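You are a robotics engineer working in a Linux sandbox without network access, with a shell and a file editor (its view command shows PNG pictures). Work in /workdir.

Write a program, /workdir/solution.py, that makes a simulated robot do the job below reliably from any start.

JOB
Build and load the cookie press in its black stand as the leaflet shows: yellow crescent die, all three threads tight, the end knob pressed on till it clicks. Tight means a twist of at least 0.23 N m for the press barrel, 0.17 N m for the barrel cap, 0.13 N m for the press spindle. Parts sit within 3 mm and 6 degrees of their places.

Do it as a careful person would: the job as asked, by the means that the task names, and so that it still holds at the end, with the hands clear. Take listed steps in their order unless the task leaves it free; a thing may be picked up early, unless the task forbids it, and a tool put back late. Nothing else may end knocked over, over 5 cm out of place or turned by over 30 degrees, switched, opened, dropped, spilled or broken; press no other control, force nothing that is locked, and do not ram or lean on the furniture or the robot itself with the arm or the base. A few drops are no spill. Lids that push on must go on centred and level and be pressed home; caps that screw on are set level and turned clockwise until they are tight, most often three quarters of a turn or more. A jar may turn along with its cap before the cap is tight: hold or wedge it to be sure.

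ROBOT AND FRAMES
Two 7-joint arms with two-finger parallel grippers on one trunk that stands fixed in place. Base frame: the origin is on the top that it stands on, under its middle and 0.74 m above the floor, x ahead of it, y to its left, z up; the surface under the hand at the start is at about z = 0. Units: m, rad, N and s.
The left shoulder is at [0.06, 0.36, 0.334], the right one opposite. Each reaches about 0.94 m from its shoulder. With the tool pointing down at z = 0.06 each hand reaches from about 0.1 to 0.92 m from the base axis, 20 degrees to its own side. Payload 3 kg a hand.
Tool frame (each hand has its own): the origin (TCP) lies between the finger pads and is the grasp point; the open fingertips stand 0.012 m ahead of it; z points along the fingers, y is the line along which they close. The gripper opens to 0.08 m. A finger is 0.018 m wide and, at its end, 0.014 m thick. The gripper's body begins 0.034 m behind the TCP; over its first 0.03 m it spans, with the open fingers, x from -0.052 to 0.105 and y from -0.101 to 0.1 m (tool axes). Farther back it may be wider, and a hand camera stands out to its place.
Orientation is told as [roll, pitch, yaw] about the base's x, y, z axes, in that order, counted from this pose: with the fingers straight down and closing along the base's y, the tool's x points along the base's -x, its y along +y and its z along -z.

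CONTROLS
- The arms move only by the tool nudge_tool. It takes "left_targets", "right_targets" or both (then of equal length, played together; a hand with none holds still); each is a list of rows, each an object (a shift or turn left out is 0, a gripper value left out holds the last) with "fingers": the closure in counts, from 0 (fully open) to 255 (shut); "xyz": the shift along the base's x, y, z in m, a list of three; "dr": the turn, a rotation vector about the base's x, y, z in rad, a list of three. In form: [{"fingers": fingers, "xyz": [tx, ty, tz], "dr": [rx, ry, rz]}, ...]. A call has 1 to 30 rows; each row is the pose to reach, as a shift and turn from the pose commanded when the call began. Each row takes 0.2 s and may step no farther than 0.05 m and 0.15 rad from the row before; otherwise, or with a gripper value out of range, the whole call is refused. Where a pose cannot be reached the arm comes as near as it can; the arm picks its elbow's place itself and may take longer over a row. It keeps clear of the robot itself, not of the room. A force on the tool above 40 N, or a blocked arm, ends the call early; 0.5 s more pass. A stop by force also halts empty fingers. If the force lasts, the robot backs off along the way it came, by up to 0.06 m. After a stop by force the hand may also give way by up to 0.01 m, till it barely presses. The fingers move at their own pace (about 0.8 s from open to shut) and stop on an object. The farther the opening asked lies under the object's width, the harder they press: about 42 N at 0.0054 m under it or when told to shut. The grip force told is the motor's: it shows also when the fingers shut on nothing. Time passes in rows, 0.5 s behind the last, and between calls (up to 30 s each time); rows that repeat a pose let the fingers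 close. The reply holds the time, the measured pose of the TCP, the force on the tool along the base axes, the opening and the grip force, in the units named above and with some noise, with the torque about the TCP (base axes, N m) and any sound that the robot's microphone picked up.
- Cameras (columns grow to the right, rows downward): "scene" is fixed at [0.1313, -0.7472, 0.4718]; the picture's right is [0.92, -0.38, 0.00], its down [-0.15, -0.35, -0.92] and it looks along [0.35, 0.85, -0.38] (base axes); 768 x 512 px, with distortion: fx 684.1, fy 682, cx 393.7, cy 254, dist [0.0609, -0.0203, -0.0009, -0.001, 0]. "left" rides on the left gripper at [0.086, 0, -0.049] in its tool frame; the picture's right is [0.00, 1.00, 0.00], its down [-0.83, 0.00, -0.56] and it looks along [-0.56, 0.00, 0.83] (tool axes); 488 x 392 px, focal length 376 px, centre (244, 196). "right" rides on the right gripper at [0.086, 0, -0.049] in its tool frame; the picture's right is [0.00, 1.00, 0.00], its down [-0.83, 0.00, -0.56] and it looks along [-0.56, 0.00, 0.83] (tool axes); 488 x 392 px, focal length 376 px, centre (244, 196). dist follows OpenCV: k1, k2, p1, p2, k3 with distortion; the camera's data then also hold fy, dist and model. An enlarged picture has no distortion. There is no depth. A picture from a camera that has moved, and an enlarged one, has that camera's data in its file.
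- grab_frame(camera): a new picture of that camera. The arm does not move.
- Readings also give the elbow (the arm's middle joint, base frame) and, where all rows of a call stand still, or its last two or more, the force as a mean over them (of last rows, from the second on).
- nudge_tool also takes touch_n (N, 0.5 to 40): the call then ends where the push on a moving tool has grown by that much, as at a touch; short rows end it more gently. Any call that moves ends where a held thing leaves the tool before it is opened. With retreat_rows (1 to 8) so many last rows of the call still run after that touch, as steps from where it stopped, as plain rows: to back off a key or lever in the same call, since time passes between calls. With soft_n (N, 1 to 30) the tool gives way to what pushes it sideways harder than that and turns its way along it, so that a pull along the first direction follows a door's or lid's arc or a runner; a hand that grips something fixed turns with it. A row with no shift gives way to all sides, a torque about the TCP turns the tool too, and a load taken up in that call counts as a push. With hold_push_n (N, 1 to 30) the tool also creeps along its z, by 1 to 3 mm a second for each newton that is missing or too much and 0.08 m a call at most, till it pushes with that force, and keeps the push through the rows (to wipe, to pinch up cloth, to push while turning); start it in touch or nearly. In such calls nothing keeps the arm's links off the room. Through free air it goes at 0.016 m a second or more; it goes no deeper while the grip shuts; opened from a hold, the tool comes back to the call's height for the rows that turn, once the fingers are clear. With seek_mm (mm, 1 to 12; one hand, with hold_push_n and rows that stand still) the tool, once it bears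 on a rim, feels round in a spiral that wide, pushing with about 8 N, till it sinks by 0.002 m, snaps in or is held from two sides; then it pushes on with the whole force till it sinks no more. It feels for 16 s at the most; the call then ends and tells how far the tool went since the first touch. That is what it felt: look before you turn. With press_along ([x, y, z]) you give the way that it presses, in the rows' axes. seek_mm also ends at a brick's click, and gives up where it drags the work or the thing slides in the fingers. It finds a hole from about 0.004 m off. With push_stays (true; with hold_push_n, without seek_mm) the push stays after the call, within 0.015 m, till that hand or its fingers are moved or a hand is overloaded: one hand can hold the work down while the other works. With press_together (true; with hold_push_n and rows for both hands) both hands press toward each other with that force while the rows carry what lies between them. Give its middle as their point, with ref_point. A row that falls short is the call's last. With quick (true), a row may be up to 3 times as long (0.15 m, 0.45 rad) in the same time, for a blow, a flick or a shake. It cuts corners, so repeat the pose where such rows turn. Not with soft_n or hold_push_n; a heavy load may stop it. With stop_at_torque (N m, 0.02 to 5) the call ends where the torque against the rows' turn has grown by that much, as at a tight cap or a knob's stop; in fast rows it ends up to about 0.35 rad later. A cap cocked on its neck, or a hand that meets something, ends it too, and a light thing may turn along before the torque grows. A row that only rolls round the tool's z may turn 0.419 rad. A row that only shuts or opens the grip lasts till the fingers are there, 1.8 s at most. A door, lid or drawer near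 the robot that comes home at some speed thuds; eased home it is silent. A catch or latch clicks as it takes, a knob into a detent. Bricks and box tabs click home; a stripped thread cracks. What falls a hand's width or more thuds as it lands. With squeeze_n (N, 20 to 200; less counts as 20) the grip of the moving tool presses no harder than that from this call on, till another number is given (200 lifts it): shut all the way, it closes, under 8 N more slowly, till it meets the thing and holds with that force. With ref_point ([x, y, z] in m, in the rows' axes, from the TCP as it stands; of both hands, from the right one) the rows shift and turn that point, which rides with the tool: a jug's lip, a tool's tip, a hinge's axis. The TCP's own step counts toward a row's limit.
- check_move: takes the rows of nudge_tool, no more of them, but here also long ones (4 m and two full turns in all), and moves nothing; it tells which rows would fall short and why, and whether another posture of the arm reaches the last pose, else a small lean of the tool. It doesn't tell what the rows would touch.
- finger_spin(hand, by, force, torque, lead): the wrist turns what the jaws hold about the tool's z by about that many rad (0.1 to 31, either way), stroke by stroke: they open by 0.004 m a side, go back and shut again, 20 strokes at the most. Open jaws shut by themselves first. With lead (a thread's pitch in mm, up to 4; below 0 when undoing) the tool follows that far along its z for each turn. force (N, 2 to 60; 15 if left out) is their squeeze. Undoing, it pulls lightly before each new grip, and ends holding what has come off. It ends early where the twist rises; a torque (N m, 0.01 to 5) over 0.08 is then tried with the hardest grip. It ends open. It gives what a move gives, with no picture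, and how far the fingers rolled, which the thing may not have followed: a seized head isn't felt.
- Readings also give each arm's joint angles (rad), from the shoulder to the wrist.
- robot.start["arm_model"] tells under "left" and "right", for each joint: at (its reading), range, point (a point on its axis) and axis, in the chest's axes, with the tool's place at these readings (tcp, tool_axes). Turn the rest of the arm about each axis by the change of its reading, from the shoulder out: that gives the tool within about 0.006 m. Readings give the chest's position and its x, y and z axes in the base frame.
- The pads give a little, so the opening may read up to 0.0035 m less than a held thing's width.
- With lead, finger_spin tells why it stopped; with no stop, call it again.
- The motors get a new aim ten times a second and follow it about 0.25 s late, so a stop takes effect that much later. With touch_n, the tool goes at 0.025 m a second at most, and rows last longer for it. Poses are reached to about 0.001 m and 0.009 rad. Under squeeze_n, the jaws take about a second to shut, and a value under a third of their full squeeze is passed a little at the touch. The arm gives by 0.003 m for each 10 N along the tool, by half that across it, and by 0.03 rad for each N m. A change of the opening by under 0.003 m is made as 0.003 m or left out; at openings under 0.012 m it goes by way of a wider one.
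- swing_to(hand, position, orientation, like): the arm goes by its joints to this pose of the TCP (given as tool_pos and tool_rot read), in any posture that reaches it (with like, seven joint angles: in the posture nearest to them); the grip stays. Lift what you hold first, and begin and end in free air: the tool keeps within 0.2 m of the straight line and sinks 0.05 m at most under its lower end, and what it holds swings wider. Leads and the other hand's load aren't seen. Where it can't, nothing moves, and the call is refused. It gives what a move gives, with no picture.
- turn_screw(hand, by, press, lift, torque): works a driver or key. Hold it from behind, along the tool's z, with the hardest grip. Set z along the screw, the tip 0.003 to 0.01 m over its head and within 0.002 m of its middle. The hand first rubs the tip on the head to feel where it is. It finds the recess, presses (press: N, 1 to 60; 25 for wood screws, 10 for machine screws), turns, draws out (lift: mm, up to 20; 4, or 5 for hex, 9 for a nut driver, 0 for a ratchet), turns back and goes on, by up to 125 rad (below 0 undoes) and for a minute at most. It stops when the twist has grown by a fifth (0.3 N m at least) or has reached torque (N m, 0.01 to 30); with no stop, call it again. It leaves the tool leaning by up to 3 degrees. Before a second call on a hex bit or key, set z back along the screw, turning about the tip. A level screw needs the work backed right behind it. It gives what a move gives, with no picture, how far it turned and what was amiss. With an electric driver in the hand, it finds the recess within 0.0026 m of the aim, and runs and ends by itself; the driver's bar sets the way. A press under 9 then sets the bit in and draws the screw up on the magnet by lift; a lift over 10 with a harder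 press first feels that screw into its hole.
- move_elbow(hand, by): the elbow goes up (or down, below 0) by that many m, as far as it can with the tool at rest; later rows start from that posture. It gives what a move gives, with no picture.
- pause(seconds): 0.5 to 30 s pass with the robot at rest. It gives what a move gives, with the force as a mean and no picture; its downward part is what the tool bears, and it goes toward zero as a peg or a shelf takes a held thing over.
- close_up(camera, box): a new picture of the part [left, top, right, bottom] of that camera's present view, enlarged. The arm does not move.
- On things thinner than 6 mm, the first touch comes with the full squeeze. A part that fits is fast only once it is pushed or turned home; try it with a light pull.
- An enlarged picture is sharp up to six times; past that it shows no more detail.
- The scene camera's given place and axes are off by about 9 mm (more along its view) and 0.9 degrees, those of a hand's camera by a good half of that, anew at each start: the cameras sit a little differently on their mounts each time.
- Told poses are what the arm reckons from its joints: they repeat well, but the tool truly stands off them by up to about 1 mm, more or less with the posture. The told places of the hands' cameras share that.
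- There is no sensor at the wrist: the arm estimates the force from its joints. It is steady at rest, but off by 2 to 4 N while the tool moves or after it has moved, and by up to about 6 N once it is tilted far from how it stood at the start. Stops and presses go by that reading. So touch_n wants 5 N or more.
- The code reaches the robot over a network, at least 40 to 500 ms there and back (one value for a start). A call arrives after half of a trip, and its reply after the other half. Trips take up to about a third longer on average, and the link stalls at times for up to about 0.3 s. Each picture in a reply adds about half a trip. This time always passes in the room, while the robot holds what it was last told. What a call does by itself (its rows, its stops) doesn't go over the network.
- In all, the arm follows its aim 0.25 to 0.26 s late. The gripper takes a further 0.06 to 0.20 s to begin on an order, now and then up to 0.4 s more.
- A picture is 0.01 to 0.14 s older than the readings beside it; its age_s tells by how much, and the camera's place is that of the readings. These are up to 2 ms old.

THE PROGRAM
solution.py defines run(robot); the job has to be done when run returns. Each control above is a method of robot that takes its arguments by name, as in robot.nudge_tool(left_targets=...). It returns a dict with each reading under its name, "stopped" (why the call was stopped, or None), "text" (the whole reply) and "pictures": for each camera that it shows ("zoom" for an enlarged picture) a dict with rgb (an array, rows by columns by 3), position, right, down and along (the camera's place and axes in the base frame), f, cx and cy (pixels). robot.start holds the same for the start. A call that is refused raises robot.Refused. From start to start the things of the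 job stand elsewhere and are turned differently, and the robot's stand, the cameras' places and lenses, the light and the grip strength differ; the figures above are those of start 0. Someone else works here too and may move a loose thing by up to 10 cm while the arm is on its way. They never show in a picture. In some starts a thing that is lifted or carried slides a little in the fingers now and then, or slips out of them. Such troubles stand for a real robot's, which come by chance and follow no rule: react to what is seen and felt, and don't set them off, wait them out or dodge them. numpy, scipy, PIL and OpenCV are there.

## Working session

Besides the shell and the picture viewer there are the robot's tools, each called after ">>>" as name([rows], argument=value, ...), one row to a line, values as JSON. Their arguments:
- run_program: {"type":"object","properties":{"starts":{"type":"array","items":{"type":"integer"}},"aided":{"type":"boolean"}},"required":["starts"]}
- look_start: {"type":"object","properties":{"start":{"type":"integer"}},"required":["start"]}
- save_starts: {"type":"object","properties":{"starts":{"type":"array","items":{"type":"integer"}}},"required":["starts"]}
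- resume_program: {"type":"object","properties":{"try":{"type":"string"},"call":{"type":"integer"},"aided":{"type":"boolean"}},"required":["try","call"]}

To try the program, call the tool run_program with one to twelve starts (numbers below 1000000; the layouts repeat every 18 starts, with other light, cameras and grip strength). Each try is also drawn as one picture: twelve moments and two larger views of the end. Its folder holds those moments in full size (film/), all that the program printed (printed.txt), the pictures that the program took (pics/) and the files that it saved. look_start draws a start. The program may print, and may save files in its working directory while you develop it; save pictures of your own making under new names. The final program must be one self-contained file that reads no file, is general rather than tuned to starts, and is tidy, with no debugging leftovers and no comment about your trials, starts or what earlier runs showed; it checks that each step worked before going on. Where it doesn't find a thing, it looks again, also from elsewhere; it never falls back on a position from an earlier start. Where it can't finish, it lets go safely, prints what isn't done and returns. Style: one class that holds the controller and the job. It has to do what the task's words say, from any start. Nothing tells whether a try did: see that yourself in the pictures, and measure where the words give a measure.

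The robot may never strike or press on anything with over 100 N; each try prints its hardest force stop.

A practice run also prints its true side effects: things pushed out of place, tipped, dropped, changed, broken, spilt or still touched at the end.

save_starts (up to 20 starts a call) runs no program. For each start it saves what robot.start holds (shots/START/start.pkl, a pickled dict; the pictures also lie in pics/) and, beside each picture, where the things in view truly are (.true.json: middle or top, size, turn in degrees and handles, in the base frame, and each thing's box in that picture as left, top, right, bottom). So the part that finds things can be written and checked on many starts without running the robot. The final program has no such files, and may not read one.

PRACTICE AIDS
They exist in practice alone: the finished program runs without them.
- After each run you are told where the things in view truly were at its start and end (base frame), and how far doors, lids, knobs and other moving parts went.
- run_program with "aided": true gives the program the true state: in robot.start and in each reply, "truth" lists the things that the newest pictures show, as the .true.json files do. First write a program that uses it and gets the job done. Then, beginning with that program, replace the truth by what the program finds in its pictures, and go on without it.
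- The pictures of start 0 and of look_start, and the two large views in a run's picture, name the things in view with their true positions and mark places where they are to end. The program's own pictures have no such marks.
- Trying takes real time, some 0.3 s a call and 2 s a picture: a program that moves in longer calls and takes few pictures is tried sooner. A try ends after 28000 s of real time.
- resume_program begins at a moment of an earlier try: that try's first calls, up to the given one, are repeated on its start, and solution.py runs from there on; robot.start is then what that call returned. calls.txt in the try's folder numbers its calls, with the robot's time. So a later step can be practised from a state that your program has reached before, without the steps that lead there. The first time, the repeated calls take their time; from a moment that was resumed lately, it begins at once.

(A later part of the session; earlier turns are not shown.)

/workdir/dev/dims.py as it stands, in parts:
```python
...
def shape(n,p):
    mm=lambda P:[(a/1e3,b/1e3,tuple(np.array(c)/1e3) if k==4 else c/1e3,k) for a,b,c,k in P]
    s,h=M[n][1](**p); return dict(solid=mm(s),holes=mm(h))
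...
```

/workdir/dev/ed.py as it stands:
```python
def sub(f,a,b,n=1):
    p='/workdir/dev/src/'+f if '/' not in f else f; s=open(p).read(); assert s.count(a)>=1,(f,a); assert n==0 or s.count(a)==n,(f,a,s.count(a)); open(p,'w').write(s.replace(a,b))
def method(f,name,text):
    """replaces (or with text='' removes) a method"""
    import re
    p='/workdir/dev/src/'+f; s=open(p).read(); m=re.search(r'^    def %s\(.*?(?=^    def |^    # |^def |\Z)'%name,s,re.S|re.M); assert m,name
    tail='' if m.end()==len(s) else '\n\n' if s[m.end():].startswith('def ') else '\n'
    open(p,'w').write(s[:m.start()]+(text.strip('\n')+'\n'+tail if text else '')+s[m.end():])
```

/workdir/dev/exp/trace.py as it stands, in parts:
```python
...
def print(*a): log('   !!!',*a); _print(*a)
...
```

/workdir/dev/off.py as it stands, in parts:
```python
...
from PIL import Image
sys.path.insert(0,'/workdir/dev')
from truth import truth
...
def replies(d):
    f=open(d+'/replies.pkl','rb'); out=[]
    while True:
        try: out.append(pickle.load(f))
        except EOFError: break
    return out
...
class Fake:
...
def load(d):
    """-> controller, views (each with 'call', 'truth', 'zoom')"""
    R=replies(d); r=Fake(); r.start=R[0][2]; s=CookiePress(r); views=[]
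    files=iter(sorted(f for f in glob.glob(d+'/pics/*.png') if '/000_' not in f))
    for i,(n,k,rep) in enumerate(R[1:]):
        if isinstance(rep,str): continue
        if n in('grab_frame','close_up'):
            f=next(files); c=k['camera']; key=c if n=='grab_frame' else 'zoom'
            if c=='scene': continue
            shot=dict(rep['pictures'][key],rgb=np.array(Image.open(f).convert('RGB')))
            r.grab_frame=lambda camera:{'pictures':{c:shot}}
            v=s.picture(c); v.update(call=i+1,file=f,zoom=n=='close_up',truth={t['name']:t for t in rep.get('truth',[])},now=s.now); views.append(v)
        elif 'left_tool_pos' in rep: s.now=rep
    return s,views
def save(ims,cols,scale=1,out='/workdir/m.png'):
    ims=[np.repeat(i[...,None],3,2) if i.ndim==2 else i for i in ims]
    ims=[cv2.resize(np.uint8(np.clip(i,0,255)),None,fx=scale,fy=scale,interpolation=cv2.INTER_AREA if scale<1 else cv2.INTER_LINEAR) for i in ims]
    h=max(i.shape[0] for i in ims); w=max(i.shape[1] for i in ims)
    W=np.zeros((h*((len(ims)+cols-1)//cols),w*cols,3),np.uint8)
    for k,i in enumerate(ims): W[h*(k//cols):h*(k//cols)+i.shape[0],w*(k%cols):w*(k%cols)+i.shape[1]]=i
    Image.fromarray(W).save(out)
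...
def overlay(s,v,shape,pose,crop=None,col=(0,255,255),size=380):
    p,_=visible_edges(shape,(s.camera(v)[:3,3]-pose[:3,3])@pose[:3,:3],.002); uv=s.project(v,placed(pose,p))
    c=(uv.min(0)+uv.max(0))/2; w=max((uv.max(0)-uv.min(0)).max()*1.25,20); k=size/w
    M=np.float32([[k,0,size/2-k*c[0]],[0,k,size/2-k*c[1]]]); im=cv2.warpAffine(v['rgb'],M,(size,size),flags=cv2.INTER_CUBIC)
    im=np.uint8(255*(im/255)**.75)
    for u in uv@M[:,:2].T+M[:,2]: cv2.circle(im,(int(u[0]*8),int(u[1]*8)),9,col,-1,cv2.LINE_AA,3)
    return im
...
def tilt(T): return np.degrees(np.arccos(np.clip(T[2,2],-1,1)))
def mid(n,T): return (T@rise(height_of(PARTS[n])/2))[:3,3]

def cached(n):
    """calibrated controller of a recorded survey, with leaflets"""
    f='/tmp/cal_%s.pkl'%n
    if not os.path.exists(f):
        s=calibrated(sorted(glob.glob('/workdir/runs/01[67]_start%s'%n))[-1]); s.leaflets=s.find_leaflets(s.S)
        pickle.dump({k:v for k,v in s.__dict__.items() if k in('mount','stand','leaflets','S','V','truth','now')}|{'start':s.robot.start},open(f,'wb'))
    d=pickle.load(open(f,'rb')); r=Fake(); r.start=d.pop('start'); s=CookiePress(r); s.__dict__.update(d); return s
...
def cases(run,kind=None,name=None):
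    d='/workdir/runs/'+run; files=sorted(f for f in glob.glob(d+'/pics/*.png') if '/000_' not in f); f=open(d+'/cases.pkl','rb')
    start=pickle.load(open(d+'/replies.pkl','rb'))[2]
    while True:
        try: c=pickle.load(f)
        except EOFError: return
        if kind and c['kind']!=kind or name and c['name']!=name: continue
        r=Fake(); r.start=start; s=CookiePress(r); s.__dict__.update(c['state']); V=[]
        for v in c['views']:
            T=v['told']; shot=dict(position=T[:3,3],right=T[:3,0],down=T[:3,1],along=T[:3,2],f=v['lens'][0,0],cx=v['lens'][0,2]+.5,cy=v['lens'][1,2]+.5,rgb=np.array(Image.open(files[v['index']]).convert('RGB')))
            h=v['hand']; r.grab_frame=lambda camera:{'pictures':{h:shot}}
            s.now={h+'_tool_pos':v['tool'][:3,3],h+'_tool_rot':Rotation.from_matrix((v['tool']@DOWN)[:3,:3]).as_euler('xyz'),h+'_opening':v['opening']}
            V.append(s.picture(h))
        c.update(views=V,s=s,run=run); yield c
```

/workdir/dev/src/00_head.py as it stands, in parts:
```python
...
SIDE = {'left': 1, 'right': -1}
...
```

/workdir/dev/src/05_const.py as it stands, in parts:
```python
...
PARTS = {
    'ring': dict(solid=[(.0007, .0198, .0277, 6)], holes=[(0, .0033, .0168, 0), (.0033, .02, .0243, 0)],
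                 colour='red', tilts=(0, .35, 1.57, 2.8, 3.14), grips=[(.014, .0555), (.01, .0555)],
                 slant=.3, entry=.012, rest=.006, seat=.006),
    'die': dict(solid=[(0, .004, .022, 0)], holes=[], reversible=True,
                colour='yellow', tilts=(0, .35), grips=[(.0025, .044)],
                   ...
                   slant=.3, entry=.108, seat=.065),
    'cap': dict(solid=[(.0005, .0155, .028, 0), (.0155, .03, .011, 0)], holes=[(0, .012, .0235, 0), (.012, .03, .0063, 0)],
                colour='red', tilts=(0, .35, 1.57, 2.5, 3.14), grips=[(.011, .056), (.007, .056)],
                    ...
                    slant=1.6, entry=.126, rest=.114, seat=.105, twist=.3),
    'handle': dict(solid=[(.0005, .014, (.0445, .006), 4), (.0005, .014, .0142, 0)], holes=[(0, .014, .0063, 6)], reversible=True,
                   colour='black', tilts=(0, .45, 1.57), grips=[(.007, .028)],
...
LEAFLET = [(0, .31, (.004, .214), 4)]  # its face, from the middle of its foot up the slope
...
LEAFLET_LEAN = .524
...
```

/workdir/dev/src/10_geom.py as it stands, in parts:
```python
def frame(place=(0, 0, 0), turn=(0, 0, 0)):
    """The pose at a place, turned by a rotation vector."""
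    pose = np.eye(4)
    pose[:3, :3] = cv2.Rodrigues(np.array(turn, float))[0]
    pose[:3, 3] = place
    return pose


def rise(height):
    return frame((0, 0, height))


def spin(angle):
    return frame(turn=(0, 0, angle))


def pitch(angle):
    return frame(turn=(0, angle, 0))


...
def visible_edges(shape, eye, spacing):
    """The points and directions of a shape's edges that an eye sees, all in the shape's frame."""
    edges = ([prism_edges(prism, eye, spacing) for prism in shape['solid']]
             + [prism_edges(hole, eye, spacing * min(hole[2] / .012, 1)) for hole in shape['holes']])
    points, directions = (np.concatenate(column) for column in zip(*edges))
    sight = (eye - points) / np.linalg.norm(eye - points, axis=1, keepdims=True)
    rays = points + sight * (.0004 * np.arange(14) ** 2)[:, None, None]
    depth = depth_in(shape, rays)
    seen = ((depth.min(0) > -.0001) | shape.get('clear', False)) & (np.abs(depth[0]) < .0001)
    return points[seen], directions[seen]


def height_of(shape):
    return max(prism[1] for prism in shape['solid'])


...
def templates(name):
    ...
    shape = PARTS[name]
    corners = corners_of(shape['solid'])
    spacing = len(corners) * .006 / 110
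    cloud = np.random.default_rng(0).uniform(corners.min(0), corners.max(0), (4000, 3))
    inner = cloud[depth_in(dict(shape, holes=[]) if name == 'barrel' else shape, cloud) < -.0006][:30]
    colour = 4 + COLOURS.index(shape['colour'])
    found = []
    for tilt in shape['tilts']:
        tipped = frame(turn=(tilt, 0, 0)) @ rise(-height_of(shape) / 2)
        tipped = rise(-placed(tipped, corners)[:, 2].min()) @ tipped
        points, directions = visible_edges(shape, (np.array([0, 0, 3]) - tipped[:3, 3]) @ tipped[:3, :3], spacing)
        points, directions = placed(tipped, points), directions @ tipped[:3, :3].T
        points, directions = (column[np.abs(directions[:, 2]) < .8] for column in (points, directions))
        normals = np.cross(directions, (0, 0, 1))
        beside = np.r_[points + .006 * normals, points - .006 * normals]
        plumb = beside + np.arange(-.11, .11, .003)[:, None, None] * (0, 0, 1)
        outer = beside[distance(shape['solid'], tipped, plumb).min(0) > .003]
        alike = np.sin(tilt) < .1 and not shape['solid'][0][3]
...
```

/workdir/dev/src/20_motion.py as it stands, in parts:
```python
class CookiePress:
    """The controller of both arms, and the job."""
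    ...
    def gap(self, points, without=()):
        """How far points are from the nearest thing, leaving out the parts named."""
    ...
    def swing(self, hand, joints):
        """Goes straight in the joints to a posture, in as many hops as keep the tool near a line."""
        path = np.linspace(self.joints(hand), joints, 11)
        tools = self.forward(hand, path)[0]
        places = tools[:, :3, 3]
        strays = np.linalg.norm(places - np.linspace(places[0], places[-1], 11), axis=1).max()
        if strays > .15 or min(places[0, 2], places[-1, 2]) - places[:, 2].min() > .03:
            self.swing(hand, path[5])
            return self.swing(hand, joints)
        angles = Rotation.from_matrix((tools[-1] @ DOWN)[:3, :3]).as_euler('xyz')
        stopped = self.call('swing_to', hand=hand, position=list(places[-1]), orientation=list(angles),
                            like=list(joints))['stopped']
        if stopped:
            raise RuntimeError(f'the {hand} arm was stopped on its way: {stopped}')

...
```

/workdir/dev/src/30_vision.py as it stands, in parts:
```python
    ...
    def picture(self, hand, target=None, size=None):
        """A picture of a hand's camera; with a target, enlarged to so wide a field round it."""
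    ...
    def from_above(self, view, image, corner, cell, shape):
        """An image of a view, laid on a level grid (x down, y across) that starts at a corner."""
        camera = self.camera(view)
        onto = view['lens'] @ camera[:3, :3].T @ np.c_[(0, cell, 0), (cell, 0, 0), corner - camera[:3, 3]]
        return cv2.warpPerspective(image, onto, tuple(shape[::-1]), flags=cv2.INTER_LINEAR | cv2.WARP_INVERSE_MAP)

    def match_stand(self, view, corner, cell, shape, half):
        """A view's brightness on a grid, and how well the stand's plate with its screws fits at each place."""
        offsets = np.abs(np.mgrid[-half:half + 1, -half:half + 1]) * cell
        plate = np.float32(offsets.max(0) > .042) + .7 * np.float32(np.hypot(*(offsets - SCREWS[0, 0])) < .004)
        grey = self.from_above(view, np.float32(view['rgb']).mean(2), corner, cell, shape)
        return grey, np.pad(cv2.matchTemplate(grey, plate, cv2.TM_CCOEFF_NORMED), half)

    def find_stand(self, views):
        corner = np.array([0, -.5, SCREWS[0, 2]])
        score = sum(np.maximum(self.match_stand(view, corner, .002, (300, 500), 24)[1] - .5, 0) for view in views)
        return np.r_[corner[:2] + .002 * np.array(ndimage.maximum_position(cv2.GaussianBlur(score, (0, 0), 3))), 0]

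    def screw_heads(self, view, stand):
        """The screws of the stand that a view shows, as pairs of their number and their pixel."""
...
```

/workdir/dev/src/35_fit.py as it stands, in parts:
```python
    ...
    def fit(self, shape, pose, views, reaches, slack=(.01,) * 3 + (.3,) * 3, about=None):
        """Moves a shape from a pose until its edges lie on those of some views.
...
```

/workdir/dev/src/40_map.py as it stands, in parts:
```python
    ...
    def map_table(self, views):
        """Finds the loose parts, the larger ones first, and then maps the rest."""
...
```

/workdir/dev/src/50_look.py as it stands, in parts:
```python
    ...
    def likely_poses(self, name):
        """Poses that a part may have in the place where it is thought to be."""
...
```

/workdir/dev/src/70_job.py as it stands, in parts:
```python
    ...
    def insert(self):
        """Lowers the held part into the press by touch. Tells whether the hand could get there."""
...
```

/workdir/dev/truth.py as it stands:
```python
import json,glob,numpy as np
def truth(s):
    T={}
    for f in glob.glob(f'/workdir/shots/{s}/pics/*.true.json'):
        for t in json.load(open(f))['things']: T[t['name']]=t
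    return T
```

```bash
cd /workdir; cat > /tmp/a.py <<'E'
import sys; sys.path.insert(0,'/workdir/dev')
from off import *
for run in ('023_start1','023_start5'):
    R=replies('/workdir/runs/'+run); print(run, R[0][2]['left_tool_pos'],R[0][2]['right_tool_pos'])
    line=''
    for i,(n,k,r) in enumerate(R[1:95]):
        if isinstance(r,str): line+=' REFUSED'
        elif n=='swing_to': line+=' %s(%.2f %.2f %.2f)'%(k['hand'][0],*k['position'])
        elif n=='grab_frame': line+=' PIC'
        elif n=='close_up': line+=' ZOOM'
    print(line)
E
python3 /tmp/a.py; head -40 runs/023_start5/log.txt | uniq -c -f 2 | cut -c1-160 | head -24
```

```text
023_start1 [0.5447, 0.1307, 0.3086] [0.4968, -0.2758, 0.3197]
 l(0.33 0.30 0.38) l(0.34 0.82 0.43) r(0.40 -0.40 0.49) PIC r(0.28 -0.32 0.43) PIC r(0.26 -0.24 0.44) PIC r(0.40 -0.16 0.49) PIC r(0.28 -0.08 0.43) PIC r(0.36 0.00 0.54) PIC r(0.33 -0.30 0.38) r(0.34 -0.82 0.43) l(0.40 0.56 0.49) PIC l(0.36 0.48 0.54) PIC l(0.28 0.40 0.43) PIC l(0.40 0.32 0.49) PIC l(0.26 0.24 0.44) PIC l(0.28 0.16 0.43) PIC l(0.28 -0.03 0.33) ZOOM l(0.29 -0.03 0.17) ZOOM l(0.28 -0.03 0.21) l(0.33 -0.03 0.22) ZOOM l(0.33 -0.03 0.25) l(0.35 -0.07 0.29) ZOOM l(0.33 0.30 0.38) l(0.34 0.82 0.43) r(0.53 -0.37 0.39) r(0.28 -0.03 0.33) ZOOM r(0.29 -0.03 0.17) ZOOM r(0.29 -0.03 0.21) r(0.33 -0.02 0.22) ZOOM r(0.33 -0.02 0.25) r(0.35 0.01 0.29) ZOOM r(0.33 -0.28 0.41) PIC r(0.31 -0.20 0.42) PIC r(0.33 -0.04 0.41) PIC r(0.41 0.04 0.52) PIC r(0.33 -0.30 0.38) r(0.34 -0.82 0.43) l(0.41 0.52 0.52) PIC l(0.33 0.44 0.41) PIC l(0.31 0.28 0.42) PIC l(0.33 0.20 0.41) PIC l(0.27 -0.02 0.33) ZOOM l(0.28 -0.02 0.17) ZOOM l(0.32 -0.03 0.22) ZOOM l(0.32 -0.03 0.26) l(0.35 -0.06 0.29) ZOOM l(0.33 0.30 0.38) l(0.34 0.82 0.43) r(0.53 -0.36 0.39) r(0.27 -0.02 0.33) ZOOM r(0.28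 -0.02 0.17) ZOOM r(0.32 -0.02 0.22) ZOOM r(0.32 -0.02 0.26) r(0.35 0.02 0.29) ZOOM r(0.35 0.05 0.17) ZOOM
023_start5 [0.4933, 0.3464, 0.2843] [0.5493, -0.1086, 0.2685]
 l(0.34 0.82 0.43) r(0.33 -0.00 0.38) r(0.40 -0.40 0.49) PIC r(0.28 -0.32 0.43) PIC r(0.26 -0.24 0.44) PIC r(0.40 -0.16 0.49) PIC r(0.28 -0.08 0.43) PIC r(0.36 -0.00 0.54) PIC r(0.55 -0.41 0.53) r(0.34 -0.82 0.47) r(0.34 -0.82 0.43) l(0.40 0.56 0.49) PIC l(0.36 0.48 0.54) PIC l(0.28 0.40 0.43) PIC l(0.40 0.32 0.49) PIC l(0.26 0.24 0.44) PIC l(0.28 0.16 0.43) PIC l(0.27 0.08 0.33) ZOOM l(0.28 0.08 0.17) ZOOM l(0.32 0.07 0.22) ZOOM l(0.34 0.04 0.29) ZOOM l(0.33 0.00 0.38) l(0.55 0.38 0.43) l(0.34 0.82 0.43) r(0.33 -0.30 0.38) r(0.27 0.08 0.33) ZOOM r(0.28 0.08 0.17) ZOOM r(0.32 0.08 0.22) ZOOM r(0.32 0.08 0.25) r(0.34 0.12 0.29) ZOOM r(0.33 -0.28 0.41) PIC r(0.31 -0.20 0.42) PIC r(0.33 -0.04 0.41) PIC r(0.41 0.04 0.52) PIC r(0.33 0.00 0.38) r(0.55 -0.38 0.43) r(0.34 -0.82 0.43) l(0.41 0.52 0.52) PIC l(0.33 0.44 0.41) PIC l(0.31 0.28 0.42) PIC l(0.33 0.20 0.41) PIC l(0.27 0.08 0.33) ZOOM l(0.28 0.08 0.17) ZOOM l(0.32 0.07 0.22) ZOOM l(0.32 0.07 0.26) l(0.35 0.04 0.29) ZOOM l(0.33 -0.00 0.38) l(0.55 0.38 0.43) l(0.34 0.82 0.43) r(0.33 -0.30 0.38) r(0.27 0.08 0.33) ZOOM r(0.28 0.08 0.17) ZOOM r(0.32 0.09 0.22) ZOOM r(0.32 0.09 0.26) r(0.35 0.12 0.29) ZOOM r(0.33 -0.00 0.38)
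      1   39   63 calibrate left None 
      1   52   89 calibrate right [0.3301 0.0810 0.0000 t0.0 y0.0] 
      1   80  135 calibrate left None 
      1   93  160 calibrate right [0.3301 0.0810 0.0000 t0.0 y0.0] 
      1  129  217 calibrate left [0.3299 0.0805 0.0000 t0.0 y-0.0] 
      1  142  244 calibrate right [0.3298 0.0810 0.0000 t0.0 y0.0] 
      1  142  244 map_table 12 views; missing []; leaflets ['[0.5000 0.0580 0.0000 t0.0 y8.0]', '[0.5400 0.7720 0.0000 t0.0 y0.0]'] (10s)
      1  148  269 study ring mid [0.4073 0.253  0.0179] t166.0 y-145.6 true [0.407, 0.252, 0.018] t15 y94.0 share 0.66 
      1  150  275 approach right tool [0.4056 0.2529 0.0209 t6.0 y-176.5] grip [-4.8 0.0 -6.2 | 19.6 -0.0 148.4] direct False 
      1  162  292 pick open 0.0561 force 27.4 grip [-4.6 0.0 -5.3 | 19.3 0.0 148.6] 
      1  166  298 check_grip [-4.6 -0.0 -5.6 | 20.4 -0.0 148.4] mid [ 0.2922 -0.0437  0.0809] true [0.292, -0.044, 0.08] t80 y150.0 share 0.89 
      1  168  302 glide right goal [0.2934 -0.0416 0.0374 t60.3 y-120.0] at [0.2933 -0.0416 0.0447 t60.2 y-119.6] touch F[-1.1, -0.4, 0.0] 
      1  170  307 put_down done 
      1  180  331 study ring unknown true [0.307, -0.046, 0.036] t90 y161.0 share 0.21 
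      1  208  378 map_table 12 views; missing []; leaflets ['[0.5000 0.0580 0.0000 t0.0 y8.0]', '[0.5400 0.7720 0.0000 t0.0 y0.0]'] (10s)
      1  214  398 study ring unknown true [0.307, -0.046, 0.036] t90 y161.0 share 0.21 
      1  222  418 study ring unknown true [0.307, -0.046, 0.036] t90 y161.0 share 0.30 
      1  248  459 map_table 12 views; missing []; leaflets ['[0.5000 0.0580 0.0000 t0.0 y8.0]', '[0.5400 0.7720 0.0000 t0.0 y0.0]'] (10s)
      1  254  480 study ring unknown true [0.307, -0.046, 0.036] t90 y161.0 share 0.20 
      1  262  499 study ring unknown true [0.307, -0.046, 0.036] t90 y161.0 share 0.29 
      1  288  540 map_table 12 views; missing []; leaflets ['[0.5000 0.0580 0.0000 t0.0 y8.0]', '[0.5400 0.7720 0.0000 t0.0 y0.0]'] (9s)
      1  294  560 study ring unknown true [0.307, -0.046, 0.036] t90 y161.0 share 0.23 
      1    !!! Not done: ring, die, barrel, dough, piston, cap, spindle, handle, knob (the ring was not found)
```

```bash
cd /workdir; cat > /tmp/a.py <<'E'
import sys; sys.path.insert(0,'/workdir/dev')
from off import *
import off
for run,last in (('023_start1',53),('023_start5',52),('023_start10',55),('023_start11',55)):
    R=replies('/workdir/runs/'+run)
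    off_replies=off.replies; off.replies=lambda d:R[:last+1]
    s,V=load('/workdir/runs/'+run); off.replies=off_replies
    st=s.find_stand(V[:12]); print(run,st)
    for h in SIDE:
        vs=[v for v in V if v['hand']==h]
        print(h,[(('Z' if v['zoom'] else 's'),len(s.screw_heads(v,st))) for v in vs])
    if run=='023_start5':
        save([s.match_stand(v,st+(-.069,-.069,.0075),.0003,(460,460),132)[0]*1.5 for v in V if v['hand']=='left' and (v['zoom'] or s.screw_heads(v,st))],4,.6)
from truth import truth
tops={}
for n in range(18):
    for k,t in truth(n).items():
        c=t.get('centre') or t.get('top')
        if c and 'size' in t: tops[k]=max(tops.get(k,0),c[2]+t['size'][2]/2)
print({k:round(v,3) for k,v in tops.items() if v>.06})
E
python3 /tmp/a.py
```

```text
023_start1 [ 0.338 -0.026  0.   ]
left [('s', 0), ('s', 0), ('s', 0), ('s', 0), ('s', 0), ('s', 2), ('Z', 4), ('Z', 2), ('Z', 4), ('Z', 4)]
right [('s', 0), ('s', 0), ('s', 4), ('s', 4), ('s', 4), ('s', 4), ('Z', 4), ('Z', 2), ('Z', 3), ('Z', 4)]
023_start5 [0.328 0.078 0.   ]
left [('s', 0), ('s', 0), ('s', 0), ('s', 1), ('s', 1), ('s', 0), ('Z', 4), ('Z', 2), ('Z', 4), ('Z', 4)]
right [('s', 0), ('s', 0), ('s', 0), ('s', 3), ('s', 3), ('s', 4), ('Z', 4), ('Z', 2), ('Z', 4), ('Z', 4)]
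023_start10 [0.226 0.028 0.   ]
left [('s', 0), ('s', 0), ('s', 0), ('s', 0), ('s', 0), ('s', 3), ('Z', 4), ('Z', 2), ('Z', 4), ('Z', 4), ('Z', 4), ('Z', 4), ('Z', 4)]
right [('s', 0), ('s', 2), ('s', 2), ('s', 1), ('s', 4), ('s', 0), ('Z', 4), ('Z', 2), ('Z', 4), ('Z', 4)]
023_start11 [0.284 0.03  0.   ]
left [('s', 0), ('s', 0), ('s', 0), ('s', 0), ('s', 0), ('s', 3), ('Z', 4), ('Z', 2), ('Z', 4), ('Z', 4), ('Z', 4), ('Z', 4)]
right [('s', 0), ('s', 2), ('s', 1), ('s', 3), ('s', 2), ('s', 0), ('Z', 4), ('Z', 2), ('Z', 4), ('Z', 4)]
{'press barrel': 0.104, 'press spindle': 0.118, 'cookie press leaflet': 0.266}
```

View /workdir/m.png

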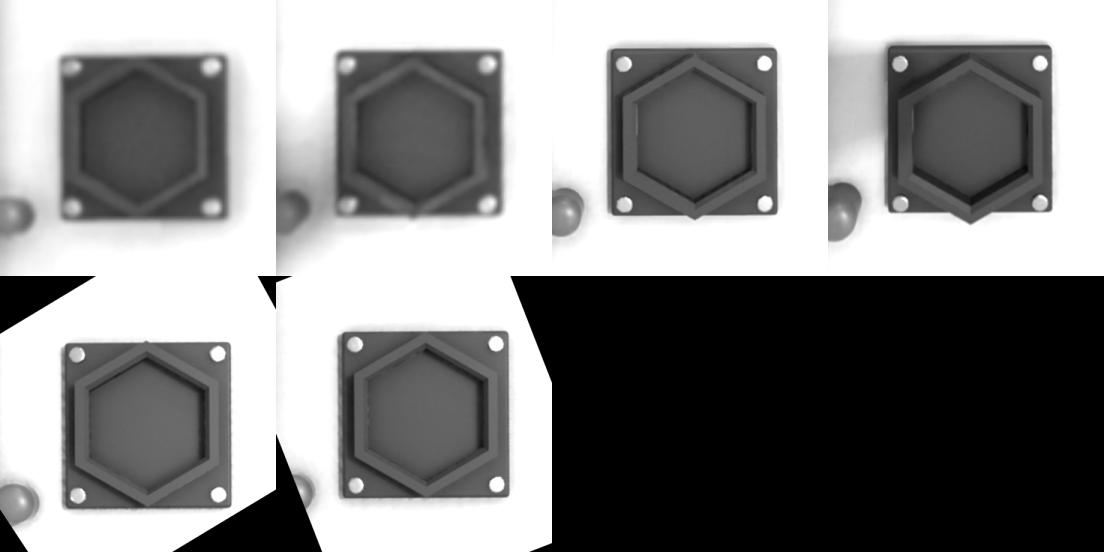

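```bash
cd /workdir; cat > /tmp/a.py <<'E'
import sys; sys.path.insert(0,'/workdir/dev')
from off import *
C=list(cases('023_start5','study','ring')); ims=[]
c=C[0]; s=c['s']; V=c['views']; print(c['truth'], 'prior',mid('ring',s.where['ring']),tilt(s.where['ring']))
res=[]
for p in s.likely_poses('ring'):
    q,f=s.fit(PARTS['ring'],p,V,(.006,.004,.003,.002,.0012,.0008)); res.append(((f-.4).sum(),f.mean(),len(f),tilt(p),tilt(q),q))
res.sort(key=lambda r:-r[0])
for r in res[:8]: print(np.round(r[:5],2),mid('ring',r[5]))
up=[r for r in res if r[4]<60][0]
ims=[overlay(s,v,PARTS['ring'],res[0][5]) for v in V]+[overlay(s,v,PARTS['ring'],up[5]) for v in V]
save(ims,3,.85)
E
python3 /tmp/a.py
```

```text
{'name': 'nose ring', 'centre': [0.407, 0.252, 0.018], 'size': [0.056, 0.065, 0.02], 'yaw': 94.0, 'tilt': 15, 'foot_top_z': [0.0, 0.036]} prior [0.4081 0.2518 0.0133] 166.56134824273613
[156.39   0.66 596.   160.43 165.99] [0.4073 0.253  0.0179]
[ 52.63   0.47 790.    20.05  14.19] [0.4073 0.2527 0.0175]
[-36.76   0.34 597.   166.56 169.34] [0.4077 0.2531 0.0125]
[-51.97   0.31 589.   166.56 163.36] [0.4081 0.2523 0.0148]
[-56.43   0.3  584.   166.56 163.  ] [0.4074 0.2518 0.0137]
[-66.82   0.32 799.    13.44  15.55] [0.4074 0.2519 0.0157]
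[-81.07   0.26 580.   166.56 163.96] [0.408  0.2518 0.0138]
[-89.89   0.25 607.    89.95  88.6 ] [0.4081 0.2528 0.0273]
```

View /workdir/m.png

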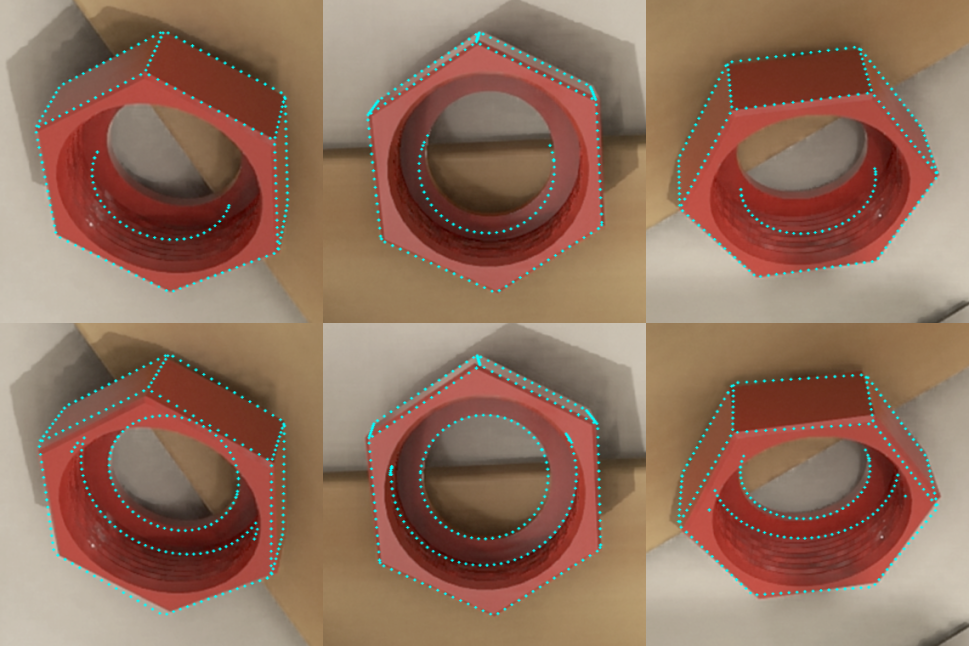

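```bash
cd /workdir; cat > /tmp/e.py <<'E'
import sys; sys.path.insert(0,'/workdir/dev')
from ed import *
sub('05_const.py',"holes=[(0, .0033, .0168, 0), (.0033, .02, .0243, 0)]","holes=[(.0007, .0033, .0168, 0), (.0033, .0198, .0243, 0)]")
sub('05_const.py',"holes=[(0, .012, .0235, 0), (.012, .03, .0063, 0)]","holes=[(.0005, .012, .0235, 0), (.012, .03, .0063, 0)]")
sub('05_const.py',"holes=[(0, .014, .0063, 6)]","holes=[(.0005, .014, .0063, 6)]")
sub('10_geom.py',"""        tipped = frame(turn=(tilt, 0, 0)) @ rise(-height_of(shape) / 2)
""","""        tipped = frame(turn=(tilt, 0, 0)) @ spin(np.pi / 6 * (shape['solid'][0][3] == 6)) @ rise(-height_of(shape) / 2)
""")
E
python3 /tmp/e.py; cat > /tmp/a.py <<'E'
import sys; sys.path.insert(0,'/workdir/dev')
from off import *
C=list(cases('023_start5','study','ring')); ims=[]
for c in C[:3]:
    s=c['s']; V=c['views']; print(c['truth']['centre'],c['truth']['tilt'], 'prior',mid('ring',s.where['ring']),tilt(s.where['ring']))
    res=[]
    for p in s.likely_poses('ring'):
        q,f=s.fit(PARTS['ring'],p,V,(.006,.004,.003,.002,.0012,.0008)); res.append(((f-.4).sum(),f.mean(),len(f),tilt(p),tilt(q),q))
    res.sort(key=lambda r:-r[0])
    for r in res[:3]: print(np.round(r[:5],2),mid('ring',r[5]))
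    ims+=[overlay(s,v,PARTS['ring'],res[0][5]) for v in V]
save(ims,3,.85)
E
python3 /tmp/a.py
```

```text
[0.407, 0.252, 0.018] 15 prior [0.4081 0.2518 0.0133] 166.56134824273613
[ -69.06    0.34 1087.     20.05   13.46] [0.4071 0.2513 0.0182]
[-72.49   0.31 836.   166.56 163.54] [0.4076 0.2518 0.0136]
[-87.43   0.29 823.   166.56 167.78] [0.4085 0.252  0.0134]
[0.307, -0.046, 0.036] 90 prior [ 0.292  -0.0439  0.0406] 98.96503304648574
[-121.66    0.25  834.     98.97   95.04] [ 0.2933 -0.0425  0.0434]
[-122.01    0.25  814.     98.97   94.88] [ 0.293  -0.0423  0.0435]
[-122.07    0.25  824.     98.97   95.1 ] [ 0.2931 -0.0422  0.0416]
[0.307, -0.046, 0.036] 90 prior [ 0.2739 -0.2646  0.006 ] 176.99822952662893
[-146.92    0.17  650.     89.95   92.65] [ 0.2728 -0.2619  0.0256]
[-163.98    0.19  795.    177.    173.03] [ 0.2732 -0.2647  0.0061]
[-172.39    0.19  818.    177.    172.51] [ 0.2723 -0.2645  0.0065]
```

View /workdir/m.png

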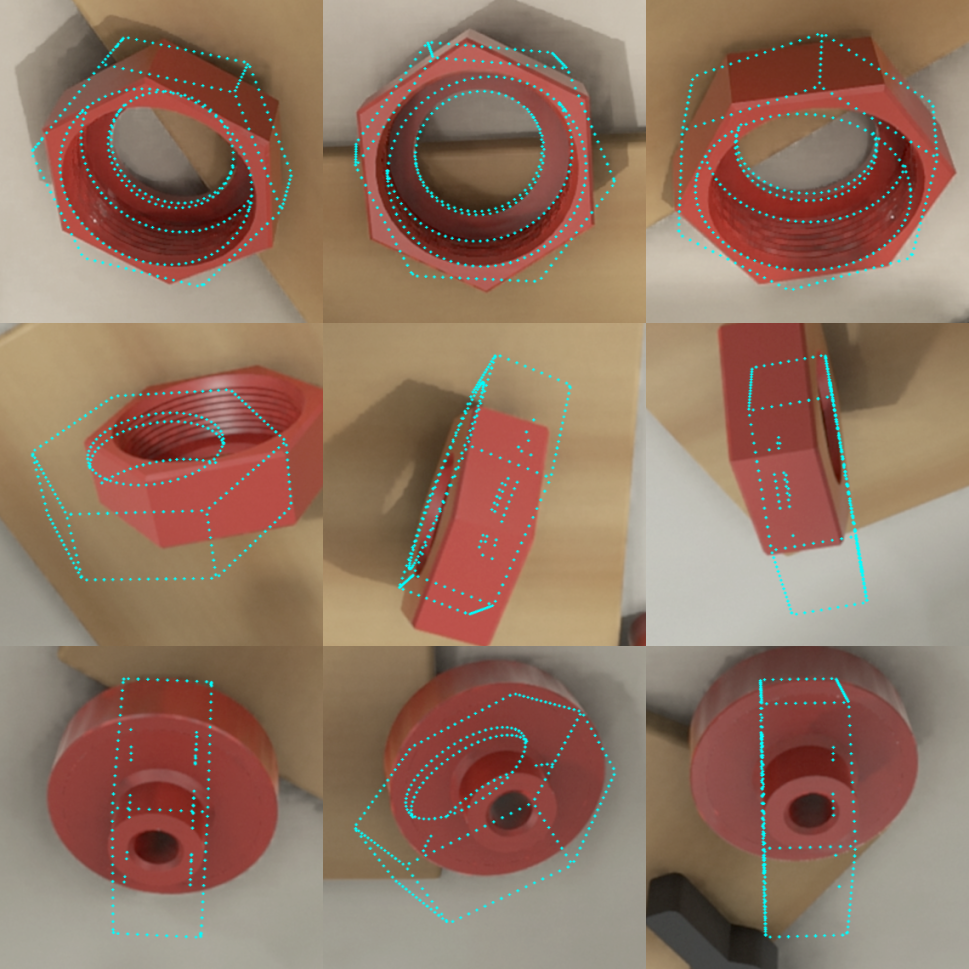

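```bash
cd /workdir; cat > /tmp/e.py <<'E'
import sys; sys.path.insert(0,'/workdir/dev')
from ed import *
sub('10_geom.py',"rays = points + sight * (.0004 * np.arange(14) ** 2)[:, None, None]","rays = points + sight * np.r_[0, .0005, .0015:.058:.0028][:, None, None]")
E
python3 /tmp/e.py; grep -v "no way" runs/023_start10/log.txt | awk '/study handle/{f=1} f' | cut -c1-175 | head -70; cat > /tmp/a.py <<'E'
import sys; sys.path.insert(0,'/workdir/dev')
from off import *
C=list(cases('023_start10','study','knob')); ims=[]
for c in C[:3]:
    s=c['s']; V=c['views']; print(c['call'],len(V),c['truth']['centre'],c['truth']['tilt'], 'prior',mid('knob',s.where['knob']),tilt(s.where['knob']))
    res=[]
    for p in s.likely_poses('knob'):
        q,f=s.fit(PARTS['knob'],p,V,(.006,.004,.003,.002,.0012,.0008)); res.append(((f-.4).sum(),f.mean(),len(f),tilt(p),tilt(q),q))
    res.sort(key=lambda r:-r[0])
    for r in res[:2]: print(np.round(r[:5],2),mid('knob',r[5]))
    ims+=[overlay(s,v,PARTS['knob'],res[0][5]) for v in V]
save(ims,3,.7)
E
python3 /tmp/a.py
```

```text
 468 1096 study handle mid [ 0.3051 -0.2932  0.0115] t27.6 y92.5 true [0.305, -0.293, 0.012] t27 y92.0 share 0.54 
 468 1096 approach none 
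 473 1110 shove done 
 479 1119 study handle unknown true [0.312, -0.3, 0.011] t19 y84.0 share 0.18 
 509 1163 map_table 12 views; missing []; leaflets ['[0.3560 0.0280 0.0000 t0.0 y-4.0]', '[0.4340 0.7200 0.0000 t0.0 y0.0]'] (6s)
 515 1179 study handle mid [ 0.3116 -0.2994  0.0105] t19.3 y84.0 true [0.312, -0.3, 0.011] t19 y84.0 share 0.55 
 518 1188 approach left tool [0.3147 -0.2993 0.0195 t19.3 y84.0] grip [-0.0 -0.0 16.5 | -0.0 0.0 180.0] direct True 
 525 1194 glide left goal [0.3149 -0.2994 0.0195 t19.2 y84.1] at [0.3163 -0.2991 0.0235 t19.3 y84.0] touch F[0.7, -0.5, 0.9] 
   !!! Trying again: the fingers did not get round the handle
 532 1208 study handle mid [ 0.3117 -0.2996  0.0105] t19.1 y84.0 true [0.312, -0.3, 0.011] t19 y84.0 share 0.56 
 533 1217 approach left tool [0.3148 -0.2994 0.0195 t19.1 y-96.0] grip [0.0 -0.0 16.5 | -0.0 0.0 0.0] direct True 
 539 1223 glide left goal [0.3146 -0.2994 0.0196 t19.1 y-96.0] at [0.3162 -0.2995 0.0236 t19.2 y-96.1] touch F[0.2, -1.1, 0.1] 
   !!! Trying again: the fingers did not get round the handle
 546 1234 study handle mid [ 0.3118 -0.2994  0.0108] t19.2 y84.0 true [0.312, -0.3, 0.011] t19 y84.0 share 0.54 
 551 1247 shove done 
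 557 1256 study handle unknown true [0.328, -0.312, 0.007] t0 y71.0 share 0.22 
 578 1287 map_table 8 views; missing []; leaflets ['[0.3560 0.0280 0.0000 t0.0 y-4.0]', '[0.4340 0.7200 0.0000 t0.0 y0.0]'] (5s)
 584 1302 study handle mid [ 0.3279 -0.3122  0.0067] t0.0 y-109.1 true [0.328, -0.312, 0.007] t0 y71.0 share 0.55 
 586 1309 approach left tool [0.3279 -0.3122 0.0137 t0.0 y70.9] grip [0.0 0.0 14.0 | 0.0 0.0 0.0] direct True 
 594 1316 glide left goal [0.3282 -0.3122 0.0137 t0.1 y70.8] at [0.3288 -0.3122 0.0200 t0.2 y70.9] touch F[-0.3, -1.5, -1.2] 
   !!! Trying again: the fingers did not get round the handle
 601 1330 study handle mid [ 0.3277 -0.3122  0.0067] t0.0 y-109.2 true [0.328, -0.312, 0.007] t0 y71.0 share 0.58 
 602 1333 approach left tool [0.3277 -0.3122 0.0137 t0.0 y-109.2] grip [0.0 -0.0 14.0 | 0.0 0.0 180.0] direct True 
 609 1339 glide left goal [0.3280 -0.3123 0.0137 t0.1 y-109.2] at [0.3285 -0.3125 0.0202 t0.3 y-109.2] touch F[0.9, -0.7, 0.4] 
   !!! Trying again: the fingers did not get round the handle
 616 1351 study handle mid [ 0.3278 -0.3123  0.0065] t0.0 y-109.2 true [0.328, -0.312, 0.007] t0 y71.0 share 0.58 
 619 1361 approach left tool [0.3288 -0.3092 0.0154 t20.0 y-109.2] grip [-2.4 0.0 16.1 | 19.6 0.0 180.0] direct True 
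 625 1367 glide left goal [0.3288 -0.3093 0.0154 t19.9 y-109.2] at [0.3294 -0.3071 0.0226 t20.2 y-109.2] touch F[-0.8, -0.2, 0.7] 
   !!! Trying again: the fingers did not get round the handle
 633 1380 study handle mid [ 0.3279 -0.3122  0.0069] t0.0 y-109.2 true [0.328, -0.312, 0.007] t0 y71.0 share 0.54 
 638 1392 shove done 
 644 1402 study handle unknown true [0.333, -0.319, 0.007] t0 y59.0 share 0.17 
 674 1443 map_table 12 views; missing []; leaflets ['[0.3560 0.0280 0.0000 t0.0 y-4.0]', '[0.4340 0.7200 0.0000 t0.0 y0.0]'] (7s)
 680 1459 study handle mid [ 0.3328 -0.3186  0.0065] t0.0 y-121.2 true [0.333, -0.319, 0.007] t0 y59.0 share 0.58 
 682 1467 approach left tool [0.3328 -0.3186 0.0135 t0.0 y58.8] grip [0.0 0.0 14.0 | 0.0 0.0 -0.0] direct True 
 687 1471 glide left goal [0.3331 -0.3188 0.0135 t0.1 y58.7] at [0.3329 -0.3196 0.0203 t0.1 y58.7] touch F[1.0, -1.3, 1.3] 
   !!! Trying again: the fingers did not get round the handle
 694 1485 study handle mid [ 0.3327 -0.3186  0.0066] t0.0 y-121.2 true [0.333, -0.319, 0.007] t0 y59.0 share 0.58 
 695 1493 approach left tool [0.3344 -0.3158 0.0155 t20.0 y-121.2] grip [-2.4 0.0 16.1 | 19.6 -0.0 180.0] direct True 
 701 1499 glide left goal [0.3342 -0.3161 0.0155 t19.9 y-121.3] at [0.3346 -0.3159 0.0173 t20.0 y-120.9] touch F[0.1, -0.3, 0.6] 
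 705 1505 pick open 0.0256 force 31.1 grip [-2.5 0.0 17.8 | 19.5 -0.0 -179.7] 
 709 1510 check_grip [-2.3 0.0 17.9 | 19.8 0.0 -179.7] mid [0.2295 0.0305 0.2342] true [0.23, 0.03, 0.234] t0 y-35.0 share 0.38 
 711 1516 glide left goal [0.2333 0.0283 0.2046 t20.2 y150.3] at [0.2342 0.0275 0.2079 t20.3 y149.9] touch F[-0.3, -0.6, 2.3] 
 718 1527 study handle mid [0.2304 0.0305 0.1974] t0.9 y141.8 true [0.23, 0.03, 0.198] t0 y-38.0 share 0.55 
 723 1538 study knob unknown true [0.073, -0.161, 0.01] t88 y88.0 share 0.00 
 751 1571 map_table 12 views; missing []; leaflets ['[0.3560 0.0280 0.0000 t0.0 y-4.0]', '[0.4340 0.7200 0.0000 t0.0 y0.0]'] (5s)
 751 1571 study knob unknown true [0.073, -0.161, 0.01] t88 y88.0 share 0.41 
 755 1581 study knob unknown true [0.073, -0.161, 0.01] t88 y88.0 share 0.39 
 775 1610 map_table 8 views; missing []; leaflets ['[0.3560 0.0280 0.0000 t0.0 y-4.0]', '[0.4340 0.7200 0.0000 t0.0 y0.0]'] (4s)
 779 1622 study knob unknown true [0.073, -0.161, 0.01] t88 y88.0 share 0.00 
 785 1630 study knob unknown true [0.073, -0.161, 0.01] t88 y88.0 share 0.36 
 811 1662 map_table 12 views; missing []; leaflets ['[0.3560 0.0280 0.0000 t0.0 y-4.0]', '[0.4340 0.7200 0.0000 t0.0 y0.0]'] (5s)
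 811 1662 study knob unknown true [0.073, -0.161, 0.01] t88 y88.0 share 0.40 
   !!! Not done: knob (the knob was not found)
755 2 [0.073, -0.161, 0.01] 88 prior [0.2298 0.0303 0.2135] 0.0
[ -2.11   0.39 167.     0.    10.54] [0.2309 0.0276 0.2099]
[ -3.26   0.38 166.     0.    10.36] [0.2309 0.0276 0.2103]
785 2 [0.073, -0.161, 0.01] 88 prior [0.2298 0.0303 0.2135] 0.0
[ -9.18   0.36 229.    89.95  89.33] [0.2311 0.0324 0.2164]
[ -9.81   0.36 248.    89.95  79.8 ] [0.2302 0.0325 0.2158]
```

```bash
cd /workdir; cat > /tmp/a.py <<'E'
import sys; sys.path.insert(0,'/workdir/dev')
from off import *
C=list(cases('023_start10','study','handle')); print([c['call'] for c in C])
ims=[v['rgb'] for c in C if c['call'] in (468,584) for v in c['views']]
save(ims,3,.6); print(ims[0].shape)
E
python3 /tmp/a.py
```

```text
[468, 479, 515, 532, 546, 557, 584, 601, 616, 633, 644, 680, 694, 718]
(392, 488, 3)
```

View /workdir/m.png

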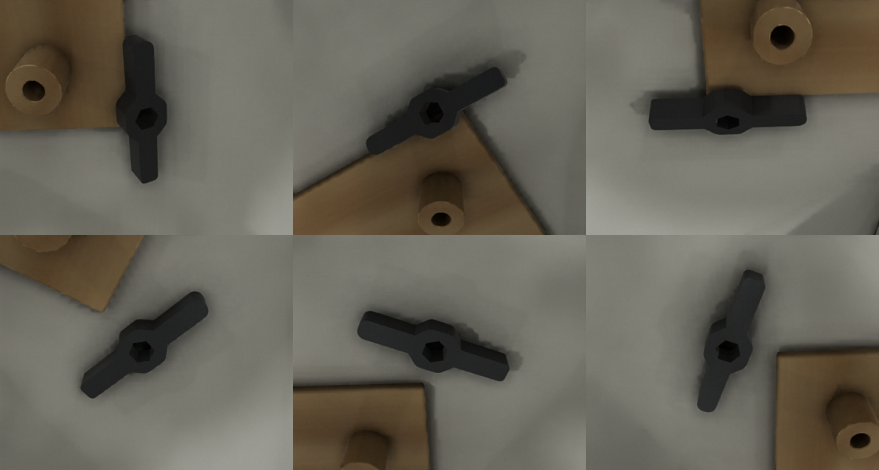

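```bash
cd /workdir; cat >> dev/off.py <<'E'
def views_between(run,a,b,s=None):
    """views (survey and zoom) of a run's calls a..b"""
    d='/workdir/runs/'+run; R=replies(d); r=Fake(); r.start=R[0][2]; t=CookiePress(r); out=[]
    if s: t.mount=s.mount
    files=iter(sorted(f for f in glob.glob(d+'/pics/*.png') if '/000_' not in f))
    for i,(n,k,rep) in enumerate(R[1:b+1],1):
        if isinstance(rep,str): continue
        if n in('grab_frame','close_up'):
            f=next(files); c=k['camera']; key=c if n=='grab_frame' else 'zoom'
            if i<a: continue
            shot=dict(rep['pictures'][key],rgb=np.array(Image.open(f).convert('RGB')))
            r.grab_frame=lambda camera:{'pictures':{c:shot}}
            v=t.picture(c); v.update(call=i,zoom=n=='close_up'); out.append(v)
        elif 'left_tool_pos' in rep: t.now=rep
    return out
def state_at(run,call):
    """controller in the state of the case recorded at a call, with the map of the last survey before it"""
    c=[c for c in cases(run) if c['call']==call][0]; s=c['s']; R=replies('/workdir/runs/'+run)
    last=max(i for i in range(call) if R[i][0]=='grab_frame'); first=last
    while any(R[i][0]=='grab_frame' for i in range(max(first-6,0),first)): first-=1
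    s.leaflets=[p@pitch(-LEAFLET_LEAN) for q,p in s.fixtures if q==LEAFLET]; s.wall=max(f[0,3] for f in s.leaflets)+.19
    s.S=[v for v in views_between(run,first,last,s) if not v['zoom']]; where=dict(s.where)
    s.map_table(s.S); s.found=s.where; s.where=where
    s.now=[r[2] for r in R[:call+1] if not isinstance(r[2],str) and 'left_tool_pos' in r[2]][-1]
    return s,c
def ortho(s,V,centre,half,z=.008,cell=.0005):
    n=int(2*half/cell); corner=np.r_[np.array(centre[:2])-half,z]; tot=0
    for v in V: tot=tot+s.from_above(v,np.float32(np.dstack([v['rgb'],v['clear']])*v['clear'][...,None]),corner,cell,(n,n))
    im=tot[...,:3]/(tot[...,3:]+1e-3); g=np.stack(np.mgrid[:n,:n],-1)*cell+corner[:2]
    return np.ascontiguousarray(im*1.3),g
E
cat > /tmp/a.py <<'E'
import sys; sys.path.insert(0,'/workdir/dev')
from off import *
ims=[]
for call in (584,680):
    s,c=state_at('023_start10',call); print(len(s.S))
    im,g=ortho(s,s.S,(.3,-.27),.11)
    for z,col in ((.007,(0,255,255)),(.015,(255,0,255))):
        d=s.gap(np.dstack([g,np.full(g.shape[:2],z)]),['handle'])<0
        im[d&~ndimage.binary_erosion(d)]=col
    ims.append(im)
save(ims,2)
E
python3 /tmp/a.py
```

```text
8
12
```

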